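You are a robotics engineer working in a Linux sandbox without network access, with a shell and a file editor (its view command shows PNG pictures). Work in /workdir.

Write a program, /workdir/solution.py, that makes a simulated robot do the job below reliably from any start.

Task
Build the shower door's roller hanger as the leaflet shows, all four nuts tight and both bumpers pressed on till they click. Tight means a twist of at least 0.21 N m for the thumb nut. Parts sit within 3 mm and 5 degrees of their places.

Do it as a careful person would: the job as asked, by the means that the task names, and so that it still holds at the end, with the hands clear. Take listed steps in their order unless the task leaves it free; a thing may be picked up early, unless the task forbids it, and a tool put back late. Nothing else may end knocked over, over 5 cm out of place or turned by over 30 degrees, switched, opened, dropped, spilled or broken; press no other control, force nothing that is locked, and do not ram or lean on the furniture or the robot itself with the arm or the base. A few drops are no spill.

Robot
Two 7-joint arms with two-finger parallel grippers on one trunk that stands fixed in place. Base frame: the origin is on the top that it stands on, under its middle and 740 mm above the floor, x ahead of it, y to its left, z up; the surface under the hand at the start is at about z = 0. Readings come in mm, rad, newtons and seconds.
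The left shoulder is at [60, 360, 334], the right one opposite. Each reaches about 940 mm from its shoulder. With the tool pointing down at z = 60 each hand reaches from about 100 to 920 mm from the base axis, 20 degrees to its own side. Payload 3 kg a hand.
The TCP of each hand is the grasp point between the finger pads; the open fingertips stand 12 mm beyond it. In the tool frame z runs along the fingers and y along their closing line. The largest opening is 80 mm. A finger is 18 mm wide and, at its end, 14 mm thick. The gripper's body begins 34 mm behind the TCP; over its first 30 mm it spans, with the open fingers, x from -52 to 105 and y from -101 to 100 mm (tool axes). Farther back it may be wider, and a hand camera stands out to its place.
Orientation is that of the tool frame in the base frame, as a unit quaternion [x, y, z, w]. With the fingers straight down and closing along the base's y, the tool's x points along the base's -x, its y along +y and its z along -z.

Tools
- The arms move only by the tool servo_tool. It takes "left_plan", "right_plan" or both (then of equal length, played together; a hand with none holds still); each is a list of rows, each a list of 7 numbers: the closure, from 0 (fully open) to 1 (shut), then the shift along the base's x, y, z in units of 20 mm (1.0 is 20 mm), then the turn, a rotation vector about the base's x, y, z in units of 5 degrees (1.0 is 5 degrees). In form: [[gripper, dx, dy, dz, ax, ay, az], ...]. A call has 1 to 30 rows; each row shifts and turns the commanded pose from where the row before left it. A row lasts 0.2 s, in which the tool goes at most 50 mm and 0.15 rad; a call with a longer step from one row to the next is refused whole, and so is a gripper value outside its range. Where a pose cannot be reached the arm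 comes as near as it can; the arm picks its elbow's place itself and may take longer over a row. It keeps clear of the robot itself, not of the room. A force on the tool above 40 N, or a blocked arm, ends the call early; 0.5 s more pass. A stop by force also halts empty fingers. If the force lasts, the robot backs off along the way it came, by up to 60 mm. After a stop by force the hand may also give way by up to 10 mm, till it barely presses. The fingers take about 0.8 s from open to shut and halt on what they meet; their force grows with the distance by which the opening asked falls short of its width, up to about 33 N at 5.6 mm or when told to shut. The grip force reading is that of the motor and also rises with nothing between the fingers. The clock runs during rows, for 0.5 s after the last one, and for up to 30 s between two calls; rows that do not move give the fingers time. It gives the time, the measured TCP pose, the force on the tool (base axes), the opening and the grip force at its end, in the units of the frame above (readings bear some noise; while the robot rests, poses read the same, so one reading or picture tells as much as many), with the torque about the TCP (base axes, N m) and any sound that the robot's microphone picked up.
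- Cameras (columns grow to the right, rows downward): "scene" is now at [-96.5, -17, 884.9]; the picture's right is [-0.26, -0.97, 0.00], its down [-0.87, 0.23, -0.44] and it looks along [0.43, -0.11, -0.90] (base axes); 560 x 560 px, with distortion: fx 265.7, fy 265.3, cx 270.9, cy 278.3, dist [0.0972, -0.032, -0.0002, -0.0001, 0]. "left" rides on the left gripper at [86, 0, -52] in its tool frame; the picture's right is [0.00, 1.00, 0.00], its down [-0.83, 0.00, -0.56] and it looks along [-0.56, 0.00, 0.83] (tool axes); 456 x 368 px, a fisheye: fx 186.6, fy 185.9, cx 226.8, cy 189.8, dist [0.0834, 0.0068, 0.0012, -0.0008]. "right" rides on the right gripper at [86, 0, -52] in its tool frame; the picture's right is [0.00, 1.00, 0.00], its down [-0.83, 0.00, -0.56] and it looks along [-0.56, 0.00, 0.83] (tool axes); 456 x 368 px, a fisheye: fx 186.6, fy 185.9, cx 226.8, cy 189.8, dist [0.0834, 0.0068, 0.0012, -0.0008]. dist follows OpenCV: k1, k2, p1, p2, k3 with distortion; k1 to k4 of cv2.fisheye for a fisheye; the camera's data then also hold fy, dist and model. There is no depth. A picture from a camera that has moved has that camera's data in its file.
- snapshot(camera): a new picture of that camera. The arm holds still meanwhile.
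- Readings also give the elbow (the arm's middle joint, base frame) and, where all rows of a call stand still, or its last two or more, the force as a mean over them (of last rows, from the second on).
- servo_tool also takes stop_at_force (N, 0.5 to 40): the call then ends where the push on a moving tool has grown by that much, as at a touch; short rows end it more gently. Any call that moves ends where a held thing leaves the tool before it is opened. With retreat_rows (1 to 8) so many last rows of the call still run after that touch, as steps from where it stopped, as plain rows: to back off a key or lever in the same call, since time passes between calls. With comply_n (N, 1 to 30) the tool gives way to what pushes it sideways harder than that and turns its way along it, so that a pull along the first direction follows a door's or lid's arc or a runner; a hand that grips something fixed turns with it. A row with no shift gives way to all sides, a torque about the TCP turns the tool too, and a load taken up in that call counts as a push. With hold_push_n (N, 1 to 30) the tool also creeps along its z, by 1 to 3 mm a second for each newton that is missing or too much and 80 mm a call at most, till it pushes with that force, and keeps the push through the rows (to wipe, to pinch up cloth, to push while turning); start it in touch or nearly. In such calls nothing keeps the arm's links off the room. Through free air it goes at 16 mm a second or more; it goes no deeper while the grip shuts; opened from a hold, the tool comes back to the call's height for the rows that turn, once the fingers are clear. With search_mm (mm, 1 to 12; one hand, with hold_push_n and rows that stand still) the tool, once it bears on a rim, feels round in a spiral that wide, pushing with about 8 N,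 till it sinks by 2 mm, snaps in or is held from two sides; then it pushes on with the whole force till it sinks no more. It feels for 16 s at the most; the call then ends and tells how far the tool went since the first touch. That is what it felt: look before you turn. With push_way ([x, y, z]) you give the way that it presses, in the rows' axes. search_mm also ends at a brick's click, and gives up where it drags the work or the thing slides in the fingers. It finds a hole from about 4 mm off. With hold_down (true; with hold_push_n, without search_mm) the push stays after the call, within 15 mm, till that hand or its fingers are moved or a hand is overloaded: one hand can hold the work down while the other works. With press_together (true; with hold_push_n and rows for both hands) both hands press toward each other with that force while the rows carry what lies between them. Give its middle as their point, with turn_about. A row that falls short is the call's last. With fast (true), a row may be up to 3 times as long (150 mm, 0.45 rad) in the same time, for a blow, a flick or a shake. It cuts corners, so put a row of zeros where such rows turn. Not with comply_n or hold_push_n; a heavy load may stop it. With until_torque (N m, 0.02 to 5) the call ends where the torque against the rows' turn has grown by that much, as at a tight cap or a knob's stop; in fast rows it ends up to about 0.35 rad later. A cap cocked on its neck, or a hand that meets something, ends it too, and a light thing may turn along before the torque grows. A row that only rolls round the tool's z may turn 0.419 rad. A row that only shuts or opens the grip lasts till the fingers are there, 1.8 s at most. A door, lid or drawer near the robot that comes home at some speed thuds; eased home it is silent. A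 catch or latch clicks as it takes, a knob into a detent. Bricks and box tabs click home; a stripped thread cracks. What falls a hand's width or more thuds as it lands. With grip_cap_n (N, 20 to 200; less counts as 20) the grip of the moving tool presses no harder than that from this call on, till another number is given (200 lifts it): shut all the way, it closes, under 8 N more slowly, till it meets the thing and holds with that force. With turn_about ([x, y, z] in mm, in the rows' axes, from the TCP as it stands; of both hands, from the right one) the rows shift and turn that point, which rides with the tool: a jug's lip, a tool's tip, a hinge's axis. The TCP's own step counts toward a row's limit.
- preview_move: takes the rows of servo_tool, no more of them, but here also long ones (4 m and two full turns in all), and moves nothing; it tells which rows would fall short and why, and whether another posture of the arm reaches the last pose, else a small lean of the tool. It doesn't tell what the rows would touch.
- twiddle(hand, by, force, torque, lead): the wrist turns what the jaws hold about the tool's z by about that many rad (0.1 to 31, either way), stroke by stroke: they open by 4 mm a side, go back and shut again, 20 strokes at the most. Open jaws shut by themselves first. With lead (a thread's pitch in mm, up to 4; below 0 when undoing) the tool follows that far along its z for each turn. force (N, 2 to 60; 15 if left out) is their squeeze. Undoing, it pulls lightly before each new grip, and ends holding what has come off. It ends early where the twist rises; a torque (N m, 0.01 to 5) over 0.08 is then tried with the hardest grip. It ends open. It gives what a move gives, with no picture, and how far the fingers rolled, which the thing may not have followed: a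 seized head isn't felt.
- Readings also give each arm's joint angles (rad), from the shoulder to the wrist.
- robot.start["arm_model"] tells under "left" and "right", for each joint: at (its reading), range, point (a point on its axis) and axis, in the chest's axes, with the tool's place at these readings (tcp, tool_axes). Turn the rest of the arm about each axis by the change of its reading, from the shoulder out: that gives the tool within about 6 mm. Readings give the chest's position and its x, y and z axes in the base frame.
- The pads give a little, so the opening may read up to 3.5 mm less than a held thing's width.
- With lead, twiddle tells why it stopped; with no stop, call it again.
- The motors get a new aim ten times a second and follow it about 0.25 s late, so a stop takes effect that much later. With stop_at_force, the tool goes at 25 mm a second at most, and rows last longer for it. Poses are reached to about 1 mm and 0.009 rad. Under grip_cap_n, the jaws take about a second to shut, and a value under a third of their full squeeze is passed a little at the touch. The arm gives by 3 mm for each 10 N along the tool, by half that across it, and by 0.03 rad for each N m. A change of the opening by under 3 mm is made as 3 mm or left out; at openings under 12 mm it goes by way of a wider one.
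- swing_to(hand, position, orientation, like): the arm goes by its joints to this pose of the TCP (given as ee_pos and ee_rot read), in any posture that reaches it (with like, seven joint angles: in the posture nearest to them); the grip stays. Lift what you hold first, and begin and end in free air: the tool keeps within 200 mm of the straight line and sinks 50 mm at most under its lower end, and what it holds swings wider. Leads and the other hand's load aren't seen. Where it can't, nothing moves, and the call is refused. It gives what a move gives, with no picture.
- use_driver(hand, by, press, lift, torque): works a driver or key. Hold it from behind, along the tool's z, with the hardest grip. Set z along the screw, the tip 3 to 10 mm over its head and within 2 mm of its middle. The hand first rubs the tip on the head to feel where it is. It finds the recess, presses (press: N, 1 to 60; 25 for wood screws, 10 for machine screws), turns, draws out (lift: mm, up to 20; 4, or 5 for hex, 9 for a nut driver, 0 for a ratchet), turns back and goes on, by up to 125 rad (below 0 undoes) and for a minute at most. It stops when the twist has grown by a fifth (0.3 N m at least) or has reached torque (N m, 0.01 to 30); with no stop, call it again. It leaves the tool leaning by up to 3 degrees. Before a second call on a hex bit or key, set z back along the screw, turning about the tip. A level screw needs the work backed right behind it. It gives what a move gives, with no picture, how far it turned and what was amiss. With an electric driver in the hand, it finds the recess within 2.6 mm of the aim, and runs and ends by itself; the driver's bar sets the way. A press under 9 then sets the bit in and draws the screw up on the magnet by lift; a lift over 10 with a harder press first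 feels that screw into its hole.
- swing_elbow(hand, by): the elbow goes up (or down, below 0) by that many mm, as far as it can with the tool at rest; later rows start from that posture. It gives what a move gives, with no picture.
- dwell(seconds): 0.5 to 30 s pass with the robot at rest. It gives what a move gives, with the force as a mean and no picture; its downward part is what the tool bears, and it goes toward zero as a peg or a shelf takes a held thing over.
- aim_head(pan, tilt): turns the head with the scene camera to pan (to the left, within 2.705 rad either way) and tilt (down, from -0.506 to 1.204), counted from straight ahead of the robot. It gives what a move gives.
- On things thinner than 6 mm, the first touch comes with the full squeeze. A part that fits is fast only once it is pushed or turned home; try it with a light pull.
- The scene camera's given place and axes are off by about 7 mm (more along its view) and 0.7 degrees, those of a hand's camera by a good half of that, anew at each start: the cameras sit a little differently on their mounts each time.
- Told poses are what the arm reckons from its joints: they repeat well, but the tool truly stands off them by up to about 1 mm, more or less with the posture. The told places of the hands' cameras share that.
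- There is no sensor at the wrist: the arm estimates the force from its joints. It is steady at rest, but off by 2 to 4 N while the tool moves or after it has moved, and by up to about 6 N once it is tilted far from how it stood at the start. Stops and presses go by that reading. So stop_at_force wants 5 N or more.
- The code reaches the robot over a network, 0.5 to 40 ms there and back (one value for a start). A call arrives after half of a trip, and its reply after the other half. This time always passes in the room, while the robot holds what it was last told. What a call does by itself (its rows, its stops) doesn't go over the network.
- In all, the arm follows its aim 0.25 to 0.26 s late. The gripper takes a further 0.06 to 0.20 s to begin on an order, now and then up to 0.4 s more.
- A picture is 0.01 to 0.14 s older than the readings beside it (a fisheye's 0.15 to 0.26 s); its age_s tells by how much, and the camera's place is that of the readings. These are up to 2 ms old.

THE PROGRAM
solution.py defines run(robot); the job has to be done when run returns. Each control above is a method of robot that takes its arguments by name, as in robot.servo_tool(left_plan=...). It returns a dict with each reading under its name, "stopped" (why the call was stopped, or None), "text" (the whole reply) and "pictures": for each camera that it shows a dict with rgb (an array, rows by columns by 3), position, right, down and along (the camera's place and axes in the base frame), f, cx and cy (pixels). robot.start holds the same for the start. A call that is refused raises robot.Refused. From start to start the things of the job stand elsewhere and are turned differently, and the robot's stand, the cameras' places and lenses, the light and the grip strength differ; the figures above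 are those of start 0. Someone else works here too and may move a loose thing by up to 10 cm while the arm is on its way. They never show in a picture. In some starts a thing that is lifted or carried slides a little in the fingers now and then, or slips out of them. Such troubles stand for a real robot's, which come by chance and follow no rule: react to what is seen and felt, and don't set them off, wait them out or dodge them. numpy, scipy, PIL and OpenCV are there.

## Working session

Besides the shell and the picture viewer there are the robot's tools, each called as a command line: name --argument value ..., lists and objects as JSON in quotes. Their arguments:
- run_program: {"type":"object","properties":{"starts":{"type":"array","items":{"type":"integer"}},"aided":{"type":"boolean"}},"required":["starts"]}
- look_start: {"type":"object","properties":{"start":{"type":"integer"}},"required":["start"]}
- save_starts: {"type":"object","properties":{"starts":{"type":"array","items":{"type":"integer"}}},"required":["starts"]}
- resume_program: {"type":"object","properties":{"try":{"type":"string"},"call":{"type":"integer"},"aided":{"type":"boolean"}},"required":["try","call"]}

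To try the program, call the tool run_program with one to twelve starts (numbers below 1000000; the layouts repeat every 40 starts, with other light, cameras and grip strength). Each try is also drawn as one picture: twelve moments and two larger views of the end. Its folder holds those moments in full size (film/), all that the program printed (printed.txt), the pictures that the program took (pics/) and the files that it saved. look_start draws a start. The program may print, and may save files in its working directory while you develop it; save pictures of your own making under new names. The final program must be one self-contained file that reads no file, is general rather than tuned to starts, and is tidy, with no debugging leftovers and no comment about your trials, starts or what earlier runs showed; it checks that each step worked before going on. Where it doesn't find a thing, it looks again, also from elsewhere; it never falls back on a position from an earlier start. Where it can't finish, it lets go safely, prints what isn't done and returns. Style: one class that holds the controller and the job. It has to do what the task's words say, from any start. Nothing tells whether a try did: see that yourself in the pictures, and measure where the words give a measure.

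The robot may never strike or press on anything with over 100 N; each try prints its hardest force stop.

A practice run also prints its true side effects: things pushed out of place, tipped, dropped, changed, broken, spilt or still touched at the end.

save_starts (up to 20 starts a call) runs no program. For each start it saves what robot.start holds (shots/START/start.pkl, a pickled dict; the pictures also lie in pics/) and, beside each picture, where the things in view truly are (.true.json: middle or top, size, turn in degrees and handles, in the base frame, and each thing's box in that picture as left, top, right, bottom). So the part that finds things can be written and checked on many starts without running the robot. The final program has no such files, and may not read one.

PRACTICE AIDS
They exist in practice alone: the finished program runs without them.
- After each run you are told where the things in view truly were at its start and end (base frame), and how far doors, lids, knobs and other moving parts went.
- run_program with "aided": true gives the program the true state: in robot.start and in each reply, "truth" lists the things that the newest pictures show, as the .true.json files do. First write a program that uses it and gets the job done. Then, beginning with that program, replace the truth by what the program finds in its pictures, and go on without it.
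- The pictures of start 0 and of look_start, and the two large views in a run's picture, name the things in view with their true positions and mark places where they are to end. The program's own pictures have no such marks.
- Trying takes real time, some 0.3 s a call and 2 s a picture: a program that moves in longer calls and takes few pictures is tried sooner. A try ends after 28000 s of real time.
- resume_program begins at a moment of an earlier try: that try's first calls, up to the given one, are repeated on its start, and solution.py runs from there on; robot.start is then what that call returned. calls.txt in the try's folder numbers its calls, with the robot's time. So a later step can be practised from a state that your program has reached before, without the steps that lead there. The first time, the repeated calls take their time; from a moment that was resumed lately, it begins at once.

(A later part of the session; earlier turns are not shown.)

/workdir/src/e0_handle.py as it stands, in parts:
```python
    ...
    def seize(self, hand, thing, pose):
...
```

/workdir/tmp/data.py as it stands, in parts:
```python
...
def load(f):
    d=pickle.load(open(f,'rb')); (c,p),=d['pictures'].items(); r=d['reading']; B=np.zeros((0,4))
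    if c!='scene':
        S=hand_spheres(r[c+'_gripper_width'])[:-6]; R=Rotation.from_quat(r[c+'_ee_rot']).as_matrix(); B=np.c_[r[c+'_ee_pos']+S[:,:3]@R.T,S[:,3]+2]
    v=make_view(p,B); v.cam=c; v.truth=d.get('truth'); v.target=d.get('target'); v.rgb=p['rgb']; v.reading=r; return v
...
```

View /workdir/runs/016_start3/film.png

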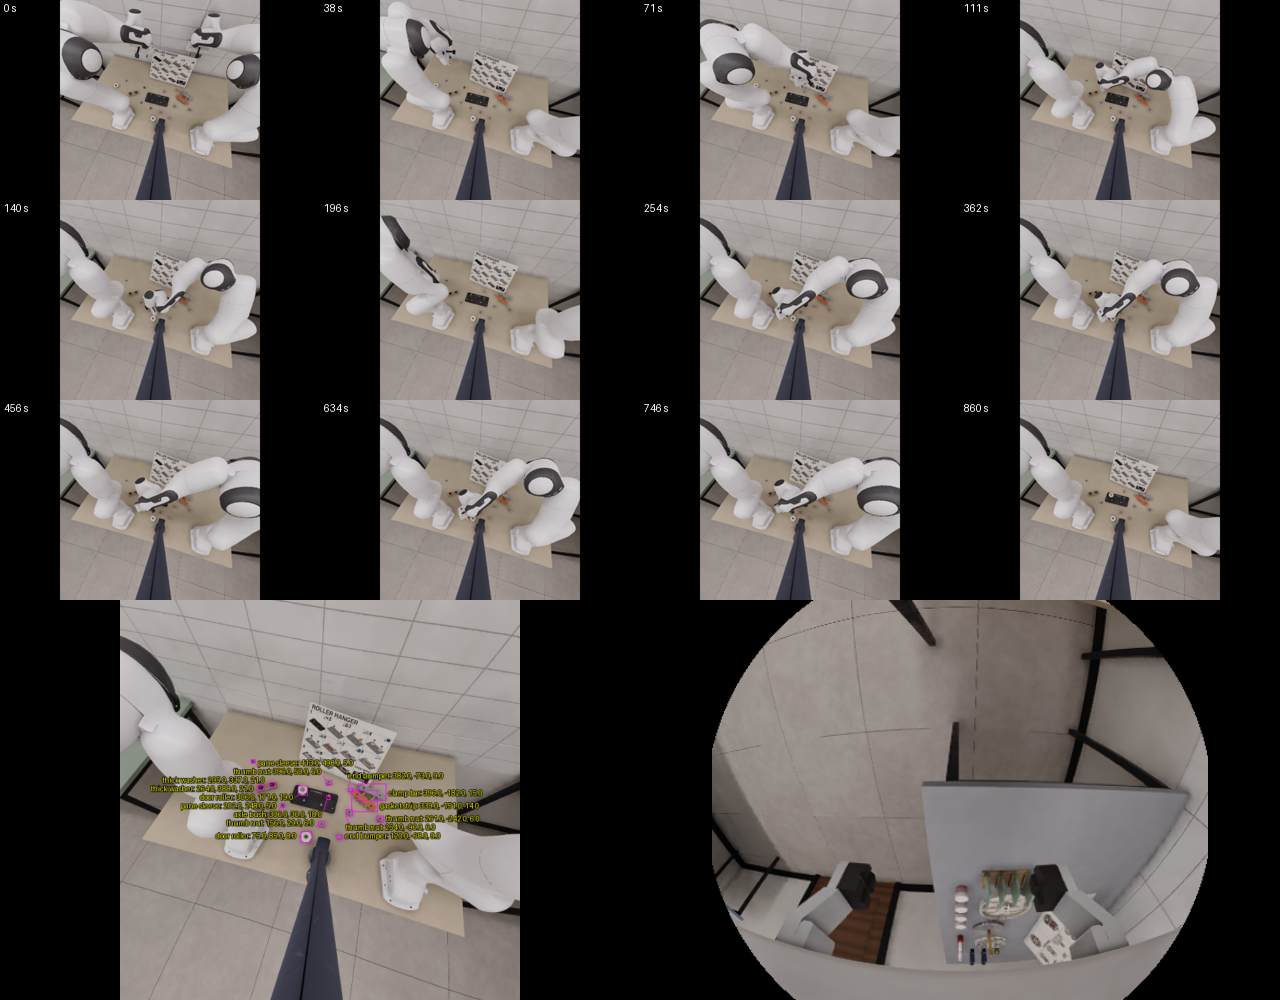

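```bash
cd /workdir; head -c 1500 runs/016_start3/calls.txt; echo; cat runs/016_start3/printed.txt | tail -20; python3 - <<'E'
import pickle
s=pickle.load(open('shots/3/start.pkl','rb'))
for k,v in s.items():
    if k not in('pictures','arm_model','text'): print(k,v)
E
```

```text
1 0.7 s preview_move
2 2.2 s servo_tool
3 2.3 s preview_move
4 8.5 s servo_tool
5 8.5 s preview_move
6 11.5 s servo_tool
7 12.5 s dwell
8 12.5 s snapshot
9 12.5 s preview_move
10 16.0 s servo_tool
11 17.0 s dwell
12 17.0 s snapshot
13 18.4 s preview_move
14 21.1 s servo_tool
15 22.1 s dwell
16 22.1 s snapshot
17 23.6 s preview_move
18 26.3 s servo_tool
19 27.3 s dwell
20 27.3 s snapshot
21 28.6 s preview_move
22 32.2 s servo_tool
23 33.2 s dwell
24 33.2 s snapshot
25 34.5 s preview_move
26 38.5 s servo_tool
27 39.5 s dwell
28 39.5 s snapshot
29 40.6 s preview_move
30 45.4 s servo_tool
31 46.4 s dwell
32 46.4 s snapshot
33 49.1 s preview_move
34 51.6 s servo_tool
35 53.6 s swing_to
36 64.8 s preview_move
37 70.9 s servo_tool
38 71.9 s dwell
39 71.9 s snapshot
40 74.4 s preview_move
41 80.6 s servo_tool
42 82.1 s preview_move
43 88.8 s servo_tool
44 89.9 s servo_tool
45 90.9 s dwell
46 90.9 s snapshot
47 91.0 s preview_move
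48 94.1 s servo_tool
49 95.1 s dwell
50 95.1 s snapshot
51 95.1 s preview_move
52 98.7 s servo_tool
53 99.7 s dwell
54 99.7 s snapshot
55 101.2 s preview_move
56 103.9 s servo_tool
57 104.9 s dwell
58 104.9 s snapshot
59 106.5 s preview_move
60 109.0 s servo_tool
61 110.0 s dwell
62 110.0 s snapshot
63 111.2 s servo_tool
64 112.2 s servo_tool
65 113.1 s servo_tool
66 114.0 s servo_tool
67 115.9 s servo_tool
68 116.8 s servo_tool
69 117.8 s dwell
70 117.8 s snapshot
71 119.2 s servo_tool
72 119.2 s preview_move
73 121.9 s servo_tool
74 122.9 s dwell
75 122.9 
Trouble: the right arm was stopped on its way.
Trouble: the roller slipped out of the fingers.
Trouble: the roller is not where it was seen.
Trouble: the roller is not where it was seen.
Trouble: the roller is not where it was seen.
Trouble: the roller is not where it was seen.
Trouble: the roller is not where it was seen.
Trouble: the roller is not where it was seen.
Not done: right roller (axle stud), left washer (axle stud), right washer (axle stud), left nut (axle stud), right nut (axle stud), gasket (clamp studs), left sleeve (clamp studs), right sleeve (clamp studs), clamp bar (clamp studs), left nut (clamp studs), right nut (clamp studs), left bumper, right bumper.
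t 859.9 calls 485 previews 99 looks 99 cpu 92
stopped None
t 0.0
left_ee_pos [523.9, 304.9, 301.0]
left_ee_rot [0.0, 1.0, 0.0, 0.0]
left_wrist_force [0.0, 0.0, 0.0]
left_ft_torque [0.0, 0.0, 0.0]
left_gripper_width 80.0
left_grasp_force 0.0
left_joint angles [0.056, -0.202, 0.061, 2.382, 0.016, 0.962, 0.106]
left_elbow [77.1, 354.2, 660.1]
right_ee_pos [682.5, -143.4, 269.5]
right_ee_rot [0.001, 1.0, 0.0, 0.001]
right_wrist_force [0.0, 0.0, 0.0]
right_ft_torque [0.0, 0.0, 0.0]
right_gripper_width 80.0
right_grasp_force 0.1
right_joint angles [0.255, 0.391, 0.091, 1.7, -0.04, 1.051, 0.361]
right_elbow [248.0, -303.1, 595.0]
chest position [0.0, 0.1, 334.0]
chest axes [[1.0, -0.0002, 0.0], [0.0002, 1.0, 0.0], [0.0, 0.0, 1.0]]
head pan, tilt [0.265, 1.161]
```

```bash
cd /workdir; grep -v " map \|in hand" runs/016_start0/log.txt | cut -c1-170 | sed -n '28,200p' | grep -n "stroke\|try\|tight\|=====\|lower\|press" | head -120
```

```text
2:216 #172 ===== right washer (axle stud)
5:236 #191 lower right washer (axle stud) 0 0 -0.29 16.0
7:239 #195 ===== left nut (axle stud)
10:260 #214 lower left nut (axle stud) 0 0 7.17 11.0
11:263 #215 stroke 3.55 False 3.55 36.02 [-1.    1.17  6.67] [-4.0, 4.8, 1.8]
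12:273 #219 stroke 5.16 False 8.71 36.02 [ 0.9  -0.13  4.77] [-1.5, 3.0, -0.7]
13:282 #223 stroke 5.16 False 13.87 36.02 [-0.3   0.17  4.77] [-1.1, 2.6, 2.9]
14:290 #227 stroke 5.16 False 19.03 36.02 [-1.    0.77  4.37] [-5.1, 2.9, 0.9]
15:301 #231 stroke 5.17 False 24.2 36.02 [ 0.7  -0.73  1.67] [-1.6, -1.9, -2.4]
16:310 #235 stroke 5.17 False 29.36 36.02 [-1.3   0.77  1.67] [-6.1, 6.5, 1.7]
17:319 #239 stroke 5.16 False 34.53 36.02 [ 0.8  -0.33  0.07] [-1.8, 4.6, 0.0]
18:327 #243 stroke 3.32 True 37.85 36.02 [-0.3   0.17 -0.93] [-1.2, 0.0, 1.0]
19:328 #244 try 0.03 True [-0.03, -0.32, 0.09]
20:334 #248 tight? 0.25 True [-0.11, -0.13, 0.02]
21:338 #252 stroke 0.35 True 38.23 36.02 [-0.1   0.27 -0.33] [-0.8, 1.0, -0.4]
22:339 #253 try 0.01 True [0.08, -0.26, -0.06]
23:344 #257 tight? 0.29 True [-0.17, 0.0, 0.05]
24:348 #261 stroke 0.37 True 38.61 36.02 [-0.9  -0.13 -0.03] [-2.9, 2.2, 2.0]
25:349 #262 try 0.01 True [-0.16, -0.2, 0.14]
26:355 #266 tight? 0.26 True [-0.07, -0.26, 0.02]
27:358 #270 stroke 0.96 True 39.58 36.02 [-1.    0.17 -0.53] [-3.7, 0.0, 0.4]
28:361 #271 try 0.23 False [-0.16, -0.32, -0.03]
29:366 #275 stroke 0.39 True 40.21 36.02 [-0.3  -0.03 -0.13] [-2.4, 0.6, -0.4]
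30:367 #276 try 0.02 True [0.21, -0.24, 0.09]
31:372 #280 tight? 0.31 True [-0.46, -0.32, 0.28]
32:377 #284 stroke 1.94 True 42.17 36.02 [ 1.3  -0.03  0.47] [-0.7, 0.5, 0.4]
33:380 #285 try 0.23 False [0.03, -0.47, 0.14]
34:385 #289 stroke 0.37 True 42.78 36.02 [-1.1  -1.23 -0.53] [-2.5, -2.0, 0.2]
35:387 #290 try 0.23 False [0.01, -0.42, 0.44]
36:391 #294 stroke 0.22 True 43.23 36.02 [-0.8  -0.43  0.57] [-1.6, 1.6, -0.2]
37:392 #295 try 0.04 True [0.24, -0.32, 0.05]
38:398 #299 tight? 0.27 True [-0.05, -0.27, 0.1]
39:401 #303 stroke 0.34 True 43.61 36.02 [-0.1   0.17 -0.33] [-2.2, 1.5, -0.7]
40:402 #304 try 0.01 True [0.02, -0.43, 0.24]
41:408 #308 tight? 0.29 True [-0.27, -0.37, 0.02]
42:412 #312 stroke 0.43 True 44.05 36.02 [-0.2   0.07  0.07] [-2.2, -1.1, 0.8]
43:414 #313 try 0.18 True [-0.07, 0.0, 0.03]
44:419 #317 tight? 0.07 True [0.13, -0.29, -0.11]
46:422 #321 ===== right nut (axle stud)
52:470 #366 lower right nut (axle stud) 0 0 7.24 11.0
53:472 #367 stroke 1.36 False 1.36 36.39 [0.17 0.5  6.74] [-4.1, 0.9, 2.2]
54:481 #371 stroke 5.16 False 6.52 36.39 [-0.73  0.2   6.14] [-1.5, 1.4, 2.1]
55:490 #375 stroke 5.16 False 11.68 36.39 [-0.53  0.1   5.84] [-1.9, 1.3, 5.7]
56:500 #379 stroke 5.16 False 16.84 36.39 [-0.93  0.1   1.64] [-2.8, 3.8, -3.7]
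57:510 #383 stroke 5.16 False 22.0 36.39 [-0.63 -0.3   5.14] [-7.5, 3.5, 5.0]
58:520 #387 stroke 5.15 False 27.15 36.39 [-0.23 -0.2   0.44] [-4.0, 2.1, -2.7]
59:530 #391 stroke 5.15 True 32.31 36.39 [-0.13 -0.9   0.64] [-0.7, 1.5, 0.4]
60:532 #392 try 0.23 False [0.13, -0.06, 0.27]
61:540 #396 stroke 5.16 False 37.69 36.39 [-0.43 -1.3  -0.16] [-3.8, 0.5, -1.2]
62:547 #400 stroke 0.47 True 38.16 36.39 [-0.23 -0.   -0.66] [-1.9, 0.0, -1.9]
63:548 #401 try 0.01 True [0.16, -0.27, 0.25]
64:552 #405 tight? 0.01 True [0.11, -0.2, 0.11]
66:555 #409 ===== gasket (clamp studs)
69:580 #428 lower gasket (clamp studs) 0 0 0.94 31.0
71:583 #432 ===== left sleeve (clamp studs)
74:619 #455 lower left sleeve (clamp studs) 0 0 26.17 27.0
75:625 #460 lower left sleeve (clamp studs) 1.2 0 -0.03 27.0
77:628 #464 ===== right sleeve (clamp studs)
80:648 #483 lower right sleeve (clamp studs) 0 0 -0.2 27.0
82:652 #487 ===== clamp bar (clamp studs)
85:687 #511 lower clamp bar (clamp studs) 0 0 5.23 17.0
86:692 #516 lower clamp bar (clamp studs) 1.2 0 16.93 17.0
87:697 #521 lower clamp bar (clamp studs) -1.2 0 9.53 17.0
88:703 #526 lower clamp bar (clamp studs) 0 1.2 -0.17 17.0
90:706 #530 ===== left nut (clamp studs)
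96:750 #574 lower left nut (clamp studs) 0 0 7.09 11.0
97:752 #575 stroke 2.35 False 2.35 35.62 [0.07 1.09 6.59] [0.4, 4.4, -0.9]
98:762 #579 stroke 4.96 False 7.31 35.62 [ 0.37 -1.41  5.79] [-1.7, -4.1, -0.1]
99:770 #583 stroke 4.97 False 12.28 35.62 [-1.53  1.79  4.49] [-6.2, 8.0, 0.9]
100:779 #587 stroke 4.96 False 17.23 35.62 [-0.03 -0.91  2.59] [-3.1, 4.7, 1.1]
101:788 #591 stroke 4.96 False 22.2 35.62 [-0.53  0.49  3.79] [-6.9, 6.1, 2.4]
102:796 #595 stroke 4.97 False 27.17 35.62 [-0.13 -0.21  1.79] [-5.1, 4.6, 0.6]
103:806 #599 stroke 4.95 False 32.11 35.62 [-0.13 -0.11  0.39] [-3.2, 2.6, -2.6]
104:814 #603 stroke 4.97 False 37.08 35.62 [-0.63  0.19  0.39] [-7.6, 6.7, 3.3]
105:821 #607 stroke 0.76 True 37.84 35.62 [ 0.67 -0.21 -0.01] [0.7, -0.3, -0.6]
106:823 #608 try 0.23 False [-0.09, -0.54, 0.48]
107:831 #612 stroke 4.94 False 43.01 35.62 [-0.23  0.69  0.29] [-3.5, 4.7, 2.4]
108:833 #613 try 0.24 False [0.08, -0.29, 0.23]
109:840 #617 stroke 0.17 True 43.42 35.62 [-1.73 -0.31 -0.11] [-3.4, 2.6, -0.3]
110:841 #618 try 0.11 True [0.06, -0.23, 0.13]
111:846 #622 tight? 0.13 True [0.05, -0.46, 0.07]
113:849 #626 ===== right nut (clamp studs)
120:910 #673 lower right nut (clamp studs) 0 0 9.53 11.0
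121:915 #678 lower right nut (clamp studs) 1.2 0 6.83 11.0
122:916 #679 stroke 0.75 False 0.75 34.31 [0.14 0.4  6.63] [0.9, 0.7, -0.6]
123:924 #683 stroke 4.96 False 5.71 34.31 [0.24 0.2  5.53] [1.0, -0.1, -0.9]
124:933 #687 stroke 4.96 False 10.67 34.31 [ 0.44 -0.1   4.73] [-2.5, 0.7, 1.6]
125:941 #691 stroke 4.96 False 15.63 34.31 [0.24 0.2  4.13] [0.4, -0.2, -1.2]
126:950 #695 stroke 4.96 False 20.59 34.31 [ 0.34 -0.3   3.13] [-0.6, -0.3, -0.8]
127:958 #699 stroke 4.95 False 25.55 34.31 [ 0.54 -0.1   2.03] [2.0, 1.0, 0.3]
128:967 #703 stroke 4.95 False 30.5 34.31 [0.24 0.1  0.13] [0.1, 1.9, -0.5]
129:976 #707 stroke 4.97 False 35.47 34.31 [ 0.04 -0.   -0.87] [-0.5, 3.1, -1.8]
130:983 #711 stroke 2.68 True 38.15 34.31 [ 0.14 -0.4  -0.47] [1.9, -0.9, -2.2]
131:986 #712 try 0.23 False [-0.14, 0.01, 0.08]
132:993 #716 stroke 2.56 True 40.94 34.31 [-0.26  0.7  -0.97] [0.5, 0.4, -0.5]
133:996 #717 try 0.24 False [-0.19, 0.22, 0.05]
134:1003 #721 stroke 1.01 True 42.19 34.31 [-0.36  0.3   1.93] [-0.8, 0.8, 2.1]
135:1004 #722 try 0.01 True [0.12, -0.01, 0.05]
136:1010 #726 tight? 0.3 True [-0.28, -0.11, 0.23]
137:1013 #730 stroke 0.01 True 42.2 34.31 [-0.46  0.1   0.33] [-0.1, 0.9, -1.8]
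138:1015 #731 try 0.24 False [-0.05, -0.02, 0.13]
139:1022 #735 stroke 3.19 True 45.63 34.31 [-0.06 -0.   -0.47] [2.9, 2.4, -2.3]
140:1025 #736 try 0.24 False [-0.26, -0.11, 0.05]
141:1031 #740 stroke 0.05 True 45.91 34.31 [-0.16 -0.3  -0.17] [0.0, 1.4, -0.7]
142:1033 #741 try 0.24 False [-0.05, 0.0, 0.17]
143:1037 #745 stroke 0.03 True 46.18 34.31 [ 0.14 -0.2   0.23] [1.0, 0.6, -1.4]
144:1039 #746 try 0.24 False [-0.11, -0.05, 0.3]
145:1043 #750 stroke 0.01 True 46.43 34.31 [-0.46 -0.3  -0.07] [0.6, 0.1, -1.5]
146:1044 #751 try 0.01 True [-0.1, 0.05, 0.13]
147:1048 #755 tight? 0.01 True [0.07, -0.08, 0.15]
149:1051 #759 ===== left bumper
156:1133 #817 lower left bumper 0 0 8.51 10.0
157:1138 #822 lower left bumper 1.2 0 8.91 10.0
158:1142 #827 lower left bumper -1.2 0 10.21 10.0
159:1146 #831 lower left bumper 0 1.2 7.71 10.0
160:1149 #832 press 25 0.01 t: 1149.3
```

```bash
cd /workdir; grep "stroke\|try\|tight\|=====\|lower\|MISHAP" runs/016_start7/log.txt | cut -c1-150 | sed -n '12,70p'; python3 - <<'E'
import pickle,glob
f=sorted(glob.glob('/workdir/runs/016_start0/v*_mount.pkl'))
d=pickle.load(open(f[7],'rb'))
for t in d['truth']:
    if t['name'] in('thumb nut','hanger plate'): print(t)
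E
```

```text
276 #207 lower left washer (axle stud) 0 0 13.75 16.0
278 #209 lower left washer (axle stud) 1.2 0 14.05 16.0
283 #214 lower left washer (axle stud) -1.2 0 13.85 16.0
289 #219 lower left washer (axle stud) 0 1.2 -0.05 16.0
292 #223 ===== right washer (axle stud)
317 #245 lower right washer (axle stud) 0 0 14.09 16.0
322 #250 lower right washer (axle stud) 1.2 0 13.79 16.0
328 #255 lower right washer (axle stud) -1.2 0 0.59 16.0
331 #259 ===== left nut (axle stud)
354 #281 lower left nut (axle stud) 0 0 7.63 11.0
355 #282 stroke 0.94 False 0.94 38.37 [0.19 0.01 7.33] [0.2, 1.0, -0.4]
364 #286 stroke 5.16 False 6.1 38.37 [ 0.19 -0.09  6.13] [-2.3, 1.0, -1.6]
372 #290 stroke 5.15 False 11.25 38.37 [-0.01  0.21  5.03] [-0.5, -1.1, -2.2]
382 #294 stroke 5.15 False 16.4 38.37 [ 0.19 -0.19  3.43] [-0.8, 1.5, -4.7]
391 #298 stroke 5.16 False 21.56 38.37 [0.39 0.11 3.03] [-0.6, 0.7, 0.3]
400 #302 stroke 5.15 False 26.71 38.37 [0.19 0.01 2.53] [0.6, 1.4, -5.6]
409 #306 stroke 5.14 False 31.86 38.37 [0.49 0.11 0.93] [-1.1, -1.6, -1.5]
418 #310 stroke 5.17 False 37.02 38.37 [ 0.59 -0.09 -0.67] [2.0, 1.0, -1.3]
427 #314 stroke 5.15 False 42.17 38.37 [ 0.29  0.31 -0.97] [-2.1, -0.3, -1.7]
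428 #315 try 0.13 True [-0.24, 0.07, 0.02]
435 #319 tight? 0.27 True [0.13, 0.08, -0.14]
440 #323 stroke 0.13 True 42.43 38.37 [ 0.29 -0.49 -0.67] [-0.2, -0.8, -0.3]
444 #324 try 0.24 False [0.22, -0.06, -0.04]
448 #328 stroke 0.07 True 42.74 38.37 [ 0.19 -0.19  0.03] [1.9, -1.0, -1.0]
450 #329 try 0.24 False [0.26, -0.05, -0.03]
455 #333 stroke 1.12 True 44.11 38.37 [-0.61  0.11  0.33] [-1.8, 1.8, -1.9]
456 #334 try 0.08 True [0.07, -0.01, -0.02]
461 #338 tight? 0.15 True [0.04, 0.14, -0.18]
468 #342 stroke 5.16 False 49.35 38.37 [-0.71  0.61  0.13] [1.6, 4.4, -2.7]
470 #343 try 0.15 True [-0.13, 0.17, -0.03]
475 #347 tight? 0.31 False [-0.07, -0.06, 0.27]
481 #351 stroke 0.13 True 49.64 38.37 [ 0.29 -0.09 -0.07] [-2.3, -3.1, -0.8]
484 #352 try 0.24 False [-0.06, 0.14, 0.06]
490 #356 stroke 2.21 True 52.09 38.37 [-0.01  0.41 -0.17] [-0.9, 0.7, -0.9]
492 #357 try 0.24 False [0.2, 0.12, -0.01]
499 #361 stroke 5.15 False 57.48 38.37 [ 0.19  0.51 -0.07] [-2.5, 2.5, -1.0]
501 #362 try 0.17 True [-0.04, 0.15, -0.27]
507 #366 tight? 0.31 False [-0.11, -0.09, 0.1]
516 #370 stroke 2.78 True 60.42 38.37 [ 0.49 -0.09  0.53] [-0.8, 0.6, -2.0]
517 #371 try 0.08 True [-0.07, -0.08, -0.04]
522 #375 tight? 0.15 True [0.06, 0.08, -0.16]
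530 #379 stroke 5.16 False 65.66 38.37 [ 0.79  0.11 -0.77] [-0.9, 1.1, -1.8]
532 #380 try 0.23 True [0.03, -0.38, -0.02]
537 #384 tight? 0.28 True [-0.06, 0.03, 0.02]
542 #387 MISHAP the left nut (axle stud) does not tighten
544 #389 ===== left nut (axle stud)
546 #391 MISHAP the nut slipped out of the fingers
551 #397 ===== left nut (axle stud)
581 #422 lower left nut (axle stud) 0 0 11.66 11.0
584 #425 lower left nut (axle stud) 1.2 0 11.46 11.0
589 #430 lower left nut (axle stud) -1.2 0 11.46 11.0
591 #432 lower left nut (axle stud) 0 1.2 11.46 11.0
594 #436 lower left nut (axle stud) 0 -1.2 11.26 11.0
599 #441 lower left nut (axle stud) 2.4 0 11.26 11.0
604 #446 lower left nut (axle stud) -2.4 0 11.26 11.0
604 #446 MISHAP the left nut (axle stud) does not go on
604 #447 ===== left nut (axle stud)
608 #453 lower left nut (axle stud) 0 0 11.31 11.0
613 #458 lower left nut (axle stud) 1.2 0 11.31 11.0
{'name': 'thumb nut', 'centre': [327.0, -389.0, 6.0], 'size': [28.0, 28.0, 12.0], 'yaw': 104.0, 'tilt': 0, 'foot_top_z': [0.0, 12.0]}
{'name': 'thumb nut', 'centre': [356.0, 20.0, 39.0], 'size': [28.0, 28.0, 12.0], 'yaw': -107.0, 'tilt': 0, 'foot_top_z': [33.0, 45.0]}
{'name': 'thumb nut', 'centre': [356.0, -120.0, 39.0], 'size': [28.0, 28.0, 12.0], 'yaw': -105.0, 'tilt': 0, 'foot_top_z': [33.0, 45.0]}
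{'name': 'hanger plate', 'centre': [330.0, -50.0, 22.0], 'size': [240.0, 112.0, 44.0], 'yaw': -90.0, 'tilt': 0, 'foot_top_z': [0.0, 44.0]}
```

```bash
cd /workdir; cp solution.py tmp/sol_016.py; sed -n '236,246p' runs/016_start0/calls.txt; cat > solution.py <<'E'
import numpy as np
from scipy.spatial.transform import Rotation as Ro
def run(robot):
    r=robot.start; h=min(('left','right'),key=lambda h:r[h+'_gripper_width'])
    P=np.array(r[h+'_ee_pos']); f=open('log.txt','w')
    def log(*a): print(*a,file=f,flush=True)
    def go(rows,**k): return robot.servo_tool(**{h+'_plan':rows},**k)
    def yaw(r):
        A=Ro.from_quat(r[h+'_ee_rot']).as_matrix(); return np.degrees(np.arctan2(-A[0,1],A[1,1]))
    def state(tag,r0=None):
        r=robot.dwell(seconds=1.0); s=robot.snapshot(camera=h)
        T=s['truth']; n=min([t for t in T if t['name']=='thumb nut'],key=lambda t:np.linalg.norm(np.array(t['centre'])-P),default=None)
        p=[t for t in T if t['name']=='hanger plate']
        log(tag,'tool %.1f'%yaw(r),'nut',n and (n['yaw'],n['centre'][2]),'plate',p and p[0]['yaw'],'Tz',r0 and r0[h+'_ft_torque'][2],r[h+'_ft_torque'],'F',r[h+'_wrist_force'],'w',r[h+'_gripper_width'],r[h+'_grasp_force'],r0 and r0['stopped'])
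    c=1-36/80
    state('start')
    go([[c,0,0,0,0,0,0]]); go([[c,0,0,0,0,0,4.5]]*12); state('back')
    go([[1,0,0,0,0,0,0]]); state('grip')
    for i in range(4): r=go([[1,0,0,0,0,0,-4]]*2); state('fast',r)
    for i in range(14): r=go([[1,0,0,0,0,0,-0.8]]*2); state('slow',r)
    go([[c,0,0,0,0,0,0]]); state('open'); go([[c,0,0,0,0,0,4.5]]*6); state('back')
    go([[1,0,0,0,0,0,0]]); state('grip')
    for i in range(6): r=go([[1,0,0,0,0,0,-0.4]]); state('tiny',r)
    go([[c,0,0,0,0,0,0]]); state('open')
    for tq in (0.22,0.3,0.5):
        r=robot.twiddle(hand=h,by=2.0,torque=tq,lead=1.25,force=30); log(r['text']); state('twiddle',r)
E
```

```text
236 311.3 s servo_tool
237 314.4 s servo_tool
238 315.3 s servo_tool
239 318.8 s servo_tool
240 319.7 s servo_tool
241 322.8 s servo_tool
242 323.7 s servo_tool
243 326.7 s servo_tool
244 327.6 s servo_tool
245 328.7 s servo_tool
246 329.6 s servo_tool
```

resume_program --try "016_start0" --call 239 --aided true

```text
start 0: the program ran to its end; ended at 437 s after 102 calls; force stops 0; side effects: none; picture: runs/017_start0/film.png
truly, at the start (base frame, mm): gasket strip middle [325.0, -281.0, 14.0], turned -91.0 degrees; clamp bar middle [395.0, -283.0, 15.0], turned -91.0 degrees; axle bush middle [465.0, 257.0, 10.0], turned -117.0 degrees; door roller middle [423.0, 183.0, 8.0], turned 113.0 degrees; thick washer middle [435.0, 107.0, 21.0], turned -84.0 degrees; pane sleeve middle [414.0, 282.0, 5.0], turned 167.0 degrees; axle bush middle [237.0, 57.0, 10.0], turned -16.0 degrees; door roller middle [197.0, -107.0, 8.0], turned 2.0 degrees; thick washer middle [441.0, 47.0, 21.0], turned -84.0 degrees; pane sleeve middle [268.0, 146.0, 5.0], turned -109.0 degrees; thumb nut middle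 [327.0, -389.0, 6.0], turned 104.0 degrees; thumb nut middle [465.0, -104.0, 6.0], turned -98.0 degrees; end bumper middle [201.0, -277.0, 9.0], turned 81.0 degrees; thumb nut middle [206.0, -469.0, 6.0], turned 0.0 degrees; thumb nut middle [110.0, -103.0, 6.0], turned -27.0 degrees; end bumper middle [234.0, -221.0, 9.0], turned 51.0 degrees
truly, at the end (base frame, mm): gasket strip middle [325.0, -281.0, 14.0], turned -91.0 degrees; clamp bar middle [395.0, -283.0, 15.0], turned -91.0 degrees; door roller middle [357.0, 19.0, 19.0], turned 68.0 degrees; thick washer middle [357.0, 19.0, 30.0], turned -101.0 degrees; pane sleeve middle [414.0, 282.0, 5.0], turned 167.0 degrees; door roller middle [355.0, -121.0, 19.0], turned -14.0 degrees; thick washer middle [356.0, -121.0, 31.0], turned -159.0 degrees; pane sleeve middle [268.0, 146.0, 5.0], turned -109.0 degrees; thumb nut middle [327.0, -389.0, 6.0], turned 104.0 degrees; thumb nut middle [357.0, 19.0, 39.0], turned -119.0 degrees; end bumper middle [201.0, -277.0, 9.0], turned 81.0 degrees; thumb nut middle [110.0, -103.0, 6.0], turned -27.0 degrees; end bumper middle [234.0, -221.0, 9.0], turned 51.0 degrees; hanger plate middle [331.0, -51.0, 22.0], turned -90.0 degrees; peg block middle [438.0, 77.0, 12.0], turned -84.0 degrees; leaflet middle [661.0, 6.0, 133.0], turned -93.0 degrees
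```

```bash
cd /workdir; cut -c1-330 runs/017_start0/log.txt | grep -v "^left_\|^right_\|^chest\|^head"
```

```text
start tool 126.5 nut (80.0, 40.0) plate [] Tz None [-0.14, -0.22, 0.22] F [-1.9, 5.5, -0.1] w 26.6 32.9 None
back tool 36.6 nut (80.0, 40.0) plate [] Tz None [0.08, -0.41, 0.02] F [-2.0, 0.5, 0.4] w 36.6 0.0 None
grip tool 36.6 nut (81.0, 40.0) plate [] Tz None [0.18, -0.28, 0.05] F [-2.2, 1.8, 0.1] w 26.6 33.0 None
fast tool -3.4 nut (41.0, 39.0) plate [] Tz 0.08 [-0.18, -0.53, 0.07] F [-3.7, 5.6, -1.7] w 26.6 32.9 None
fast tool -43.5 nut (1.0, 39.0) plate [] Tz 0.13 [0.09, -0.17, 0.15] F [-2.5, 4.1, -0.8] w 26.6 32.9 None
fast tool -83.5 nut (-39.0, 39.0) plate [] Tz -0.03 [0.03, -0.28, -0.08] F [-3.2, 4.0, 0.8] w 26.6 33.3 None
fast tool -123.5 nut (-79.0, 39.0) plate [] Tz 0.02 [0.18, -0.34, 0.01] F [-4.0, 4.2, 0.3] w 26.6 33.3 None
slow tool -131.7 nut (-87.0, 39.0) plate [] Tz 0.09 [-0.07, -0.05, 0.09] F [-0.4, 3.3, 0.5] w 26.6 33.0 None
slow tool -139.8 nut (-95.0, 39.0) plate [] Tz 0.18 [-0.41, -0.09, 0.13] F [-0.6, 6.0, 0.6] w 26.6 33.1 None
slow tool -147.4 nut (-102.0, 39.0) plate [] Tz 0.29 [0.0, -0.24, 0.25] F [-1.4, 3.9, -0.8] w 26.6 32.7 None
slow tool -155.2 nut (-109.0, 39.0) plate [] Tz 0.3 [-0.13, -0.15, 0.15] F [-1.0, 3.7, 0.4] w 26.6 32.2 None
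slow tool -163.2 nut (-115.0, 39.0) plate [] Tz 0.26 [-0.22, -0.37, 0.21] F [-3.0, 1.4, -2.2] w 26.6 33.4 None
slow tool -171.2 nut (-115.0, 39.0) plate [] Tz 0.44 [0.25, -0.17, 0.34] F [-2.2, -0.8, -0.7] w 27.1 33.3 None
slow tool -179.4 nut (-115.0, 39.0) plate [] Tz 0.24 [0.01, -0.17, 0.22] F [-1.3, 1.0, 1.2] w 27.1 33.0 None
slow tool 172.7 nut (-115.0, 39.0) plate [] Tz 0.18 [-0.2, -0.17, 0.03] F [-1.5, -0.1, -1.2] w 26.6 32.8 None
slow tool 165.1 nut (-116.0, 39.0) plate [] Tz 0.39 [0.18, -0.54, 0.12] F [-3.3, 0.9, -1.1] w 26.7 33.2 None
slow tool 156.9 nut (-116.0, 39.0) plate [] Tz 0.36 [-0.05, -0.32, 0.35] F [-3.1, 5.3, 2.6] w 27.1 33.1 None
slow tool 148.5 nut (-116.0, 39.0) plate [] Tz 0.42 [0.21, -0.3, 0.31] F [1.4, -0.8, 0.7] w 27.0 33.1 None
slow tool 140.8 nut (-116.0, 39.0) plate [] Tz 0.34 [0.26, -0.23, 0.18] F [-1.0, 2.3, 1.6] w 26.6 32.9 None
slow tool 133.0 nut (-116.0, 39.0) plate [] Tz 0.58 [0.22, -0.31, 0.49] F [-0.1, 3.0, 0.0] w 26.8 33.0 None
slow tool 125.1 nut (-116.0, 39.0) plate [] Tz 0.4 [0.04, -0.42, 0.36] F [-3.2, 0.7, -3.1] w 27.1 33.1 None
open tool 124.6 nut (-116.0, 39.0) plate [] Tz None [0.04, -0.44, 0.2] F [-3.1, 0.8, -3.1] w 36.1 0.1 None
back tool -100.3 nut (-116.0, 39.0) plate [] Tz None [-0.15, -0.48, 0.06] F [-0.6, 0.0, -0.9] w 36.1 0.0 None
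grip tool -100.3 nut (-116.0, 39.0) plate [] Tz None [-0.13, -0.58, 0.1] F [-0.1, -0.1, -0.9] w 26.6 33.5 None
tiny tool -102.1 nut (-116.0, 39.0) plate [] Tz 0.29 [-0.26, -0.55, 0.12] F [-1.9, 0.0, 2.5] w 26.6 33.1 None
tiny tool -104.0 nut (-117.0, 39.0) plate [] Tz 0.35 [-0.19, -0.49, 0.16] F [-2.0, 0.7, -0.4] w 26.6 33.3 None
tiny tool -105.8 nut (-117.0, 39.0) plate [] Tz 0.48 [-0.25, -0.47, 0.38] F [-2.3, 1.6, -1.2] w 26.6 33.0 None
tiny tool -107.8 nut (-117.0, 39.0) plate [] Tz 0.3 [-0.02, -0.45, 0.15] F [-1.0, 0.5, -0.6] w 26.7 32.9 None
tiny tool -109.8 nut (-118.0, 39.0) plate [] Tz 0.21 [-0.07, -0.41, 0.16] F [-1.5, 0.2, -1.3] w 26.8 32.8 None
tiny tool -112.2 nut (-118.0, 39.0) plate [] Tz 0.28 [0.21, -0.51, 0.12] F [-2.7, -1.5, -1.3] w 27.0 33.0 None
open tool -112.2 nut (-118.0, 39.0) plate [] Tz None [0.19, -0.55, -0.06] F [-2.3, -1.4, -1.5] w 36.0 0.1 None
t: 410.1
fingers rolled: 0.017
strokes: 2
stopped: the twist at the wrist rose to the torque asked for
twiddle tool -114.2 nut (-118.0, 39.0) plate [] Tz 0.19 [-0.05, -0.51, 0.19] F [-1.3, 0.4, 0.5] w 42.1 0.1 the twist at the wrist rose to the torque asked for
t: 424.4
fingers rolled: 0.297
strokes: 2
stopped: the twist at the wrist rose to the torque asked for
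twiddle tool -135.1 nut (-118.0, 39.0) plate [] Tz 0.19 [0.07, -0.47, 0.17] F [-1.9, 0.8, -0.7] w 42.6 0.1 the twist at the wrist rose to the torque asked for
t: 435.4
fingers rolled: 2.007
strokes: 2
twiddle tool 110.4 nut (-119.0, 39.0) plate [] Tz -0.04 [-0.18, -0.23, -0.04] F [-1.1, 1.3, 0.3] w 41.5 0.1 None
```

```bash
cd /workdir; cat > tmp/moved.py <<'E'
import pickle,glob,sys,numpy as np,json
run=sys.argv[1]; n=int(run.split('start')[-1])
seen={}
for f in sorted(glob.glob(run+'/v*.pkl')):
    d=pickle.load(open(f,'rb'))
    for t in d['truth']:
        L=seen.setdefault(t['name'],[]); c=np.array(t['centre'])
        if not any(np.linalg.norm(c-o)<3 for o in L):
            L.append(c); print(f.split('/')[-1],d['reading']['t'],t['name'],t['centre'],t['yaw'],t['tilt'])
E
python3 tmp/moved.py runs/016_start3 | head -70; python3 - <<'E'
import json,glob,pickle
for c in('scene','left','right'):
    for t in json.load(open(f'/workdir/shots/3/pics/000_{c}.true.json'))['things']: print(c,t['name'],t['centre'],t.get('yaw'))
for r in sorted(glob.glob('/workdir/runs/01[56]_*')):
    f=sorted(glob.glob(r+'/v*seize.pkl'))
    if f: print(r,[v for k,v in pickle.load(open(f[0],'rb'))['reading'].items() if 'grasp' in k])
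E
```

```text
v001_calibrate.pkl 12.5 gasket strip [339.0, -151.0, 14.0] -120.0 0
v001_calibrate.pkl 12.5 clamp bar [396.0, -182.0, 15.0] -102.0 0
v001_calibrate.pkl 12.5 axle bush [383.0, 274.0, 10.0] 143.0 0
v001_calibrate.pkl 12.5 door roller [75.0, 85.0, 8.0] 134.0 0
v001_calibrate.pkl 12.5 thick washer [264.0, 388.0, 21.0] -58.0 0
v001_calibrate.pkl 12.5 axle bush [170.0, 136.0, 10.0] -73.0 0
v001_calibrate.pkl 12.5 door roller [317.0, 573.0, 8.0] 54.0 0
v001_calibrate.pkl 12.5 thick washer [295.0, 337.0, 21.0] -58.0 0
v001_calibrate.pkl 12.5 pane sleeve [202.0, 248.0, 5.0] 145.0 0
v001_calibrate.pkl 12.5 thumb nut [254.0, -90.0, 6.0] -7.0 0
v001_calibrate.pkl 12.5 thumb nut [156.0, 29.0, 6.0] -71.0 0
v001_calibrate.pkl 12.5 end bumper [382.0, -73.0, 9.0] -166.0 93
v001_calibrate.pkl 12.5 thumb nut [261.0, -242.0, 6.0] 71.0 0
v001_calibrate.pkl 12.5 thumb nut [396.0, 50.0, 6.0] -119.0 0
v001_calibrate.pkl 12.5 end bumper [120.0, -68.0, 9.0] -96.0 93
v001_calibrate.pkl 12.5 hanger plate [280.0, 100.0, 22.0] -90.0 0
v004_look_from.pkl 27.3 pane sleeve [413.0, 498.0, 5.0] -76.0 0
v014_seize.pkl 117.8 peg block [279.0, 362.0, 12.0] -58.0 0
v015_hover.pkl 122.9 axle bush [307.0, 170.0, 80.0] -156.0 1
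v016_mount.pkl 133.7 axle bush [306.0, 170.0, 18.0] -156.0 0
v019_hover.pkl 146.8 axle bush [306.0, 31.0, 81.0] -88.0 0
v020_mount.pkl 157.7 axle bush [306.0, 30.0, 18.0] -88.0 0
v023_look_from.pkl 190.8 door roller [314.0, 575.0, 8.0] 59.0 0
v026_hover.pkl 210.5 door roller [307.0, 170.0, 84.0] -45.0 0
v027_mount.pkl 219.0 door roller [306.0, 171.0, 19.0] -45.0 0
scene gasket strip [344.0, -148.0, 14.0] -118.0
scene clamp bar [406.0, -181.0, 15.0] -118.0
scene axle bush [383.0, 274.0, 10.0] 143.0
scene door roller [75.0, 85.0, 8.0] 134.0
scene thick washer [264.0, 388.0, 21.0] -58.0
scene pane sleeve [413.0, 498.0, 5.0] -76.0
scene axle bush [170.0, 136.0, 10.0] -73.0
scene door roller [317.0, 573.0, 8.0] 54.0
scene thick washer [295.0, 337.0, 21.0] -58.0
scene pane sleeve [202.0, 248.0, 5.0] 145.0
scene thumb nut [254.0, -90.0, 6.0] -7.0
scene thumb nut [156.0, 29.0, 6.0] -71.0
scene end bumper [449.0, -77.0, 9.0] -94.0
scene thumb nut [261.0, -242.0, 6.0] 71.0
scene thumb nut [396.0, 50.0, 6.0] -119.0
scene end bumper [120.0, -68.0, 9.0] -96.0
left gasket strip [344.0, -148.0, 14.0] -118.0
left clamp bar [406.0, -181.0, 15.0] -118.0
left axle bush [383.0, 274.0, 10.0] 143.0
left door roller [75.0, 85.0, 8.0] 134.0
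left thick washer [264.0, 388.0, 21.0] -58.0
left pane sleeve [413.0, 498.0, 5.0] -76.0
left axle bush [170.0, 136.0, 10.0] -73.0
left door roller [317.0, 573.0, 8.0] 54.0
left thick washer [295.0, 337.0, 21.0] -58.0
left pane sleeve [202.0, 248.0, 5.0] 145.0
left thumb nut [254.0, -90.0, 6.0] -7.0
left thumb nut [156.0, 29.0, 6.0] -71.0
left end bumper [449.0, -77.0, 9.0] -94.0
left thumb nut [261.0, -242.0, 6.0] 71.0
left thumb nut [396.0, 50.0, 6.0] -119.0
left end bumper [120.0, -68.0, 9.0] -96.0
right gasket strip [344.0, -148.0, 14.0] -118.0
right clamp bar [406.0, -181.0, 15.0] -118.0
right axle bush [383.0, 274.0, 10.0] 143.0
right door roller [75.0, 85.0, 8.0] 134.0
right thick washer [264.0, 388.0, 21.0] -58.0
right pane sleeve [413.0, 498.0, 5.0] -76.0
right axle bush [170.0, 136.0, 10.0] -73.0
right door roller [317.0, 573.0, 8.0] 54.0
right thick washer [295.0, 337.0, 21.0] -58.0
right pane sleeve [202.0, 248.0, 5.0] 145.0
right thumb nut [254.0, -90.0, 6.0] -7.0
right thumb nut [156.0, 29.0, 6.0] -71.0
right end bumper [449.0, -77.0, 9.0] -94.0
right thumb nut [261.0, -242.0, 6.0] 71.0
right thumb nut [396.0, 50.0, 6.0] -119.0
right end bumper [120.0, -68.0, 9.0] -96.0
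/workdir/runs/015_start0 [33.2]
/workdir/runs/015_start1 [36.0]
/workdir/runs/016_start0 [33.1]
/workdir/runs/016_start2 [25.0]
/workdir/runs/016_start3 [31.2]
/workdir/runs/016_start7 [23.8]
```

```bash
cd /workdir; python3 - <<'E'
s=open('solution.py').read()
s=s[:s.index("    c=1-36/80")]+'''    c=1-36/80
    def multi(n=8):
        T=[go([[cl[0],0,0,0,0,0,0]])[h+'_ft_torque'][2] for _ in range(n)]; log('   multi',T,round(np.mean(T),3))
    cl=[1]
    state('start'); multi()
    go([[c,0,0,0,0,0,0]]); go([[c,0,0,0,0,0,4.5]]*8); state('back')
    for k in range(2):
        r=robot.twiddle(hand=h,by=1.5,torque=0.22,lead=1.25,force=30); log(r['text']); state('twiddle',r)
    go([[c,0,0,0,0,0,0]]); go([[c,0,0,0,0,0,4.5]]*4); state('back')
    go([[1,0,0,0,0,0,0]]); state('grip')
    r=go([[1,0,0,0,0,0,-4]]*4); state('fast',r)
    for i in range(34): r=go([[1,0,0,0,0,0,-0.5]]*2); state('slow',r)
    go([[c,0,0,0,0,0,0]]); state('open'); cl[0]=c; multi(); go([[c,0,0,0,0,0,4.5]]*6); state('back')
    for tq in (0.21,0.24,0.27,0.3,0.35):
        r=robot.twiddle(hand=h,by=1.0,torque=tq,lead=1.25,force=30); log(tq,r['text']); state('twiddle',r)
    go([[c,0,0,0,0,0,4.5]]*8); go([[1,0,0,0,0,0,0]]); r=go([[1,0,0,0,0,0,-4.5]]*8); state('fast slip',r)
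'''
open('solution.py','w').write(s)
E
```

```text
(no output)
```

resume_program --try "016_start7" --call 306 --aided true

```text
start 7: the program ran to its end; ended at 615 s after 166 calls; force stops 0; side effects: dh axle nut0 is still touched; picture: runs/018_start7/film.png
truly, at the start (base frame, mm): gasket strip middle [301.0, -252.0, 14.0], turned -116.0 degrees; clamp bar middle [364.0, -282.0, 15.0], turned -116.0 degrees; axle bush middle [383.0, 231.0, 10.0], turned 94.0 degrees; door roller middle [208.0, 240.0, 8.0], turned 73.0 degrees; thick washer middle [477.0, 292.0, 21.0], turned -66.0 degrees; pane sleeve middle [168.0, 115.0, 5.0], turned 43.0 degrees; axle bush middle [469.0, 382.0, 10.0], turned 58.0 degrees; door roller middle [447.0, 95.0, 8.0], turned 35.0 degrees; thick washer middle [502.0, 237.0, 21.0], turned -66.0 degrees; pane sleeve middle [421.0, 311.0, 5.0], turned 32.0 degrees; thumb nut middle [451.0, 6.0, 6.0], turned 77.0 degrees; thumb nut middle [510.0, -155.0, 6.0], turned 120.0 degrees; end bumper middle [194.0, -190.0, 9.0], turned -177.0 degrees; thumb nut middle [140.0, -227.0, 6.0], turned 163.0 degrees; thumb nut middle [522.0, -63.0, 6.0], turned -81.0 degrees; end bumper middle [83.0, -213.0, 9.0], turned -42.0 degrees
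truly, at the end (base frame, mm): gasket strip middle [301.0, -252.0, 14.0], turned -116.0 degrees; clamp bar middle [364.0, -282.0, 15.0], turned -116.0 degrees; axle bush middle [356.0, 120.0, 18.0], turned 169.0 degrees; door roller middle [356.0, -20.0, 19.0], turned 57.0 degrees; thick washer middle [357.0, 120.0, 30.0], turned -23.0 degrees; pane sleeve middle [168.0, 115.0, 5.0], turned 43.0 degrees; axle bush middle [356.0, -20.0, 18.0], turned -101.0 degrees; door roller middle [356.0, 120.0, 19.0], turned 5.0 degrees; thick washer middle [355.0, -20.0, 31.0], turned 13.0 degrees; pane sleeve middle [421.0, 311.0, 5.0], turned 32.0 degrees; thumb nut middle [356.0, 120.0, 39.0], turned 33.0 degrees; thumb nut middle [510.0, -155.0, 6.0], turned 120.0 degrees; thumb nut middle [140.0, -227.0, 6.0], turned 163.0 degrees; thumb nut middle [522.0, -63.0, 6.0], turned -81.0 degrees; end bumper middle [83.0, -213.0, 9.0], turned -42.0 degrees; hanger plate middle [330.0, 50.0, 22.0], turned -90.0 degrees
```

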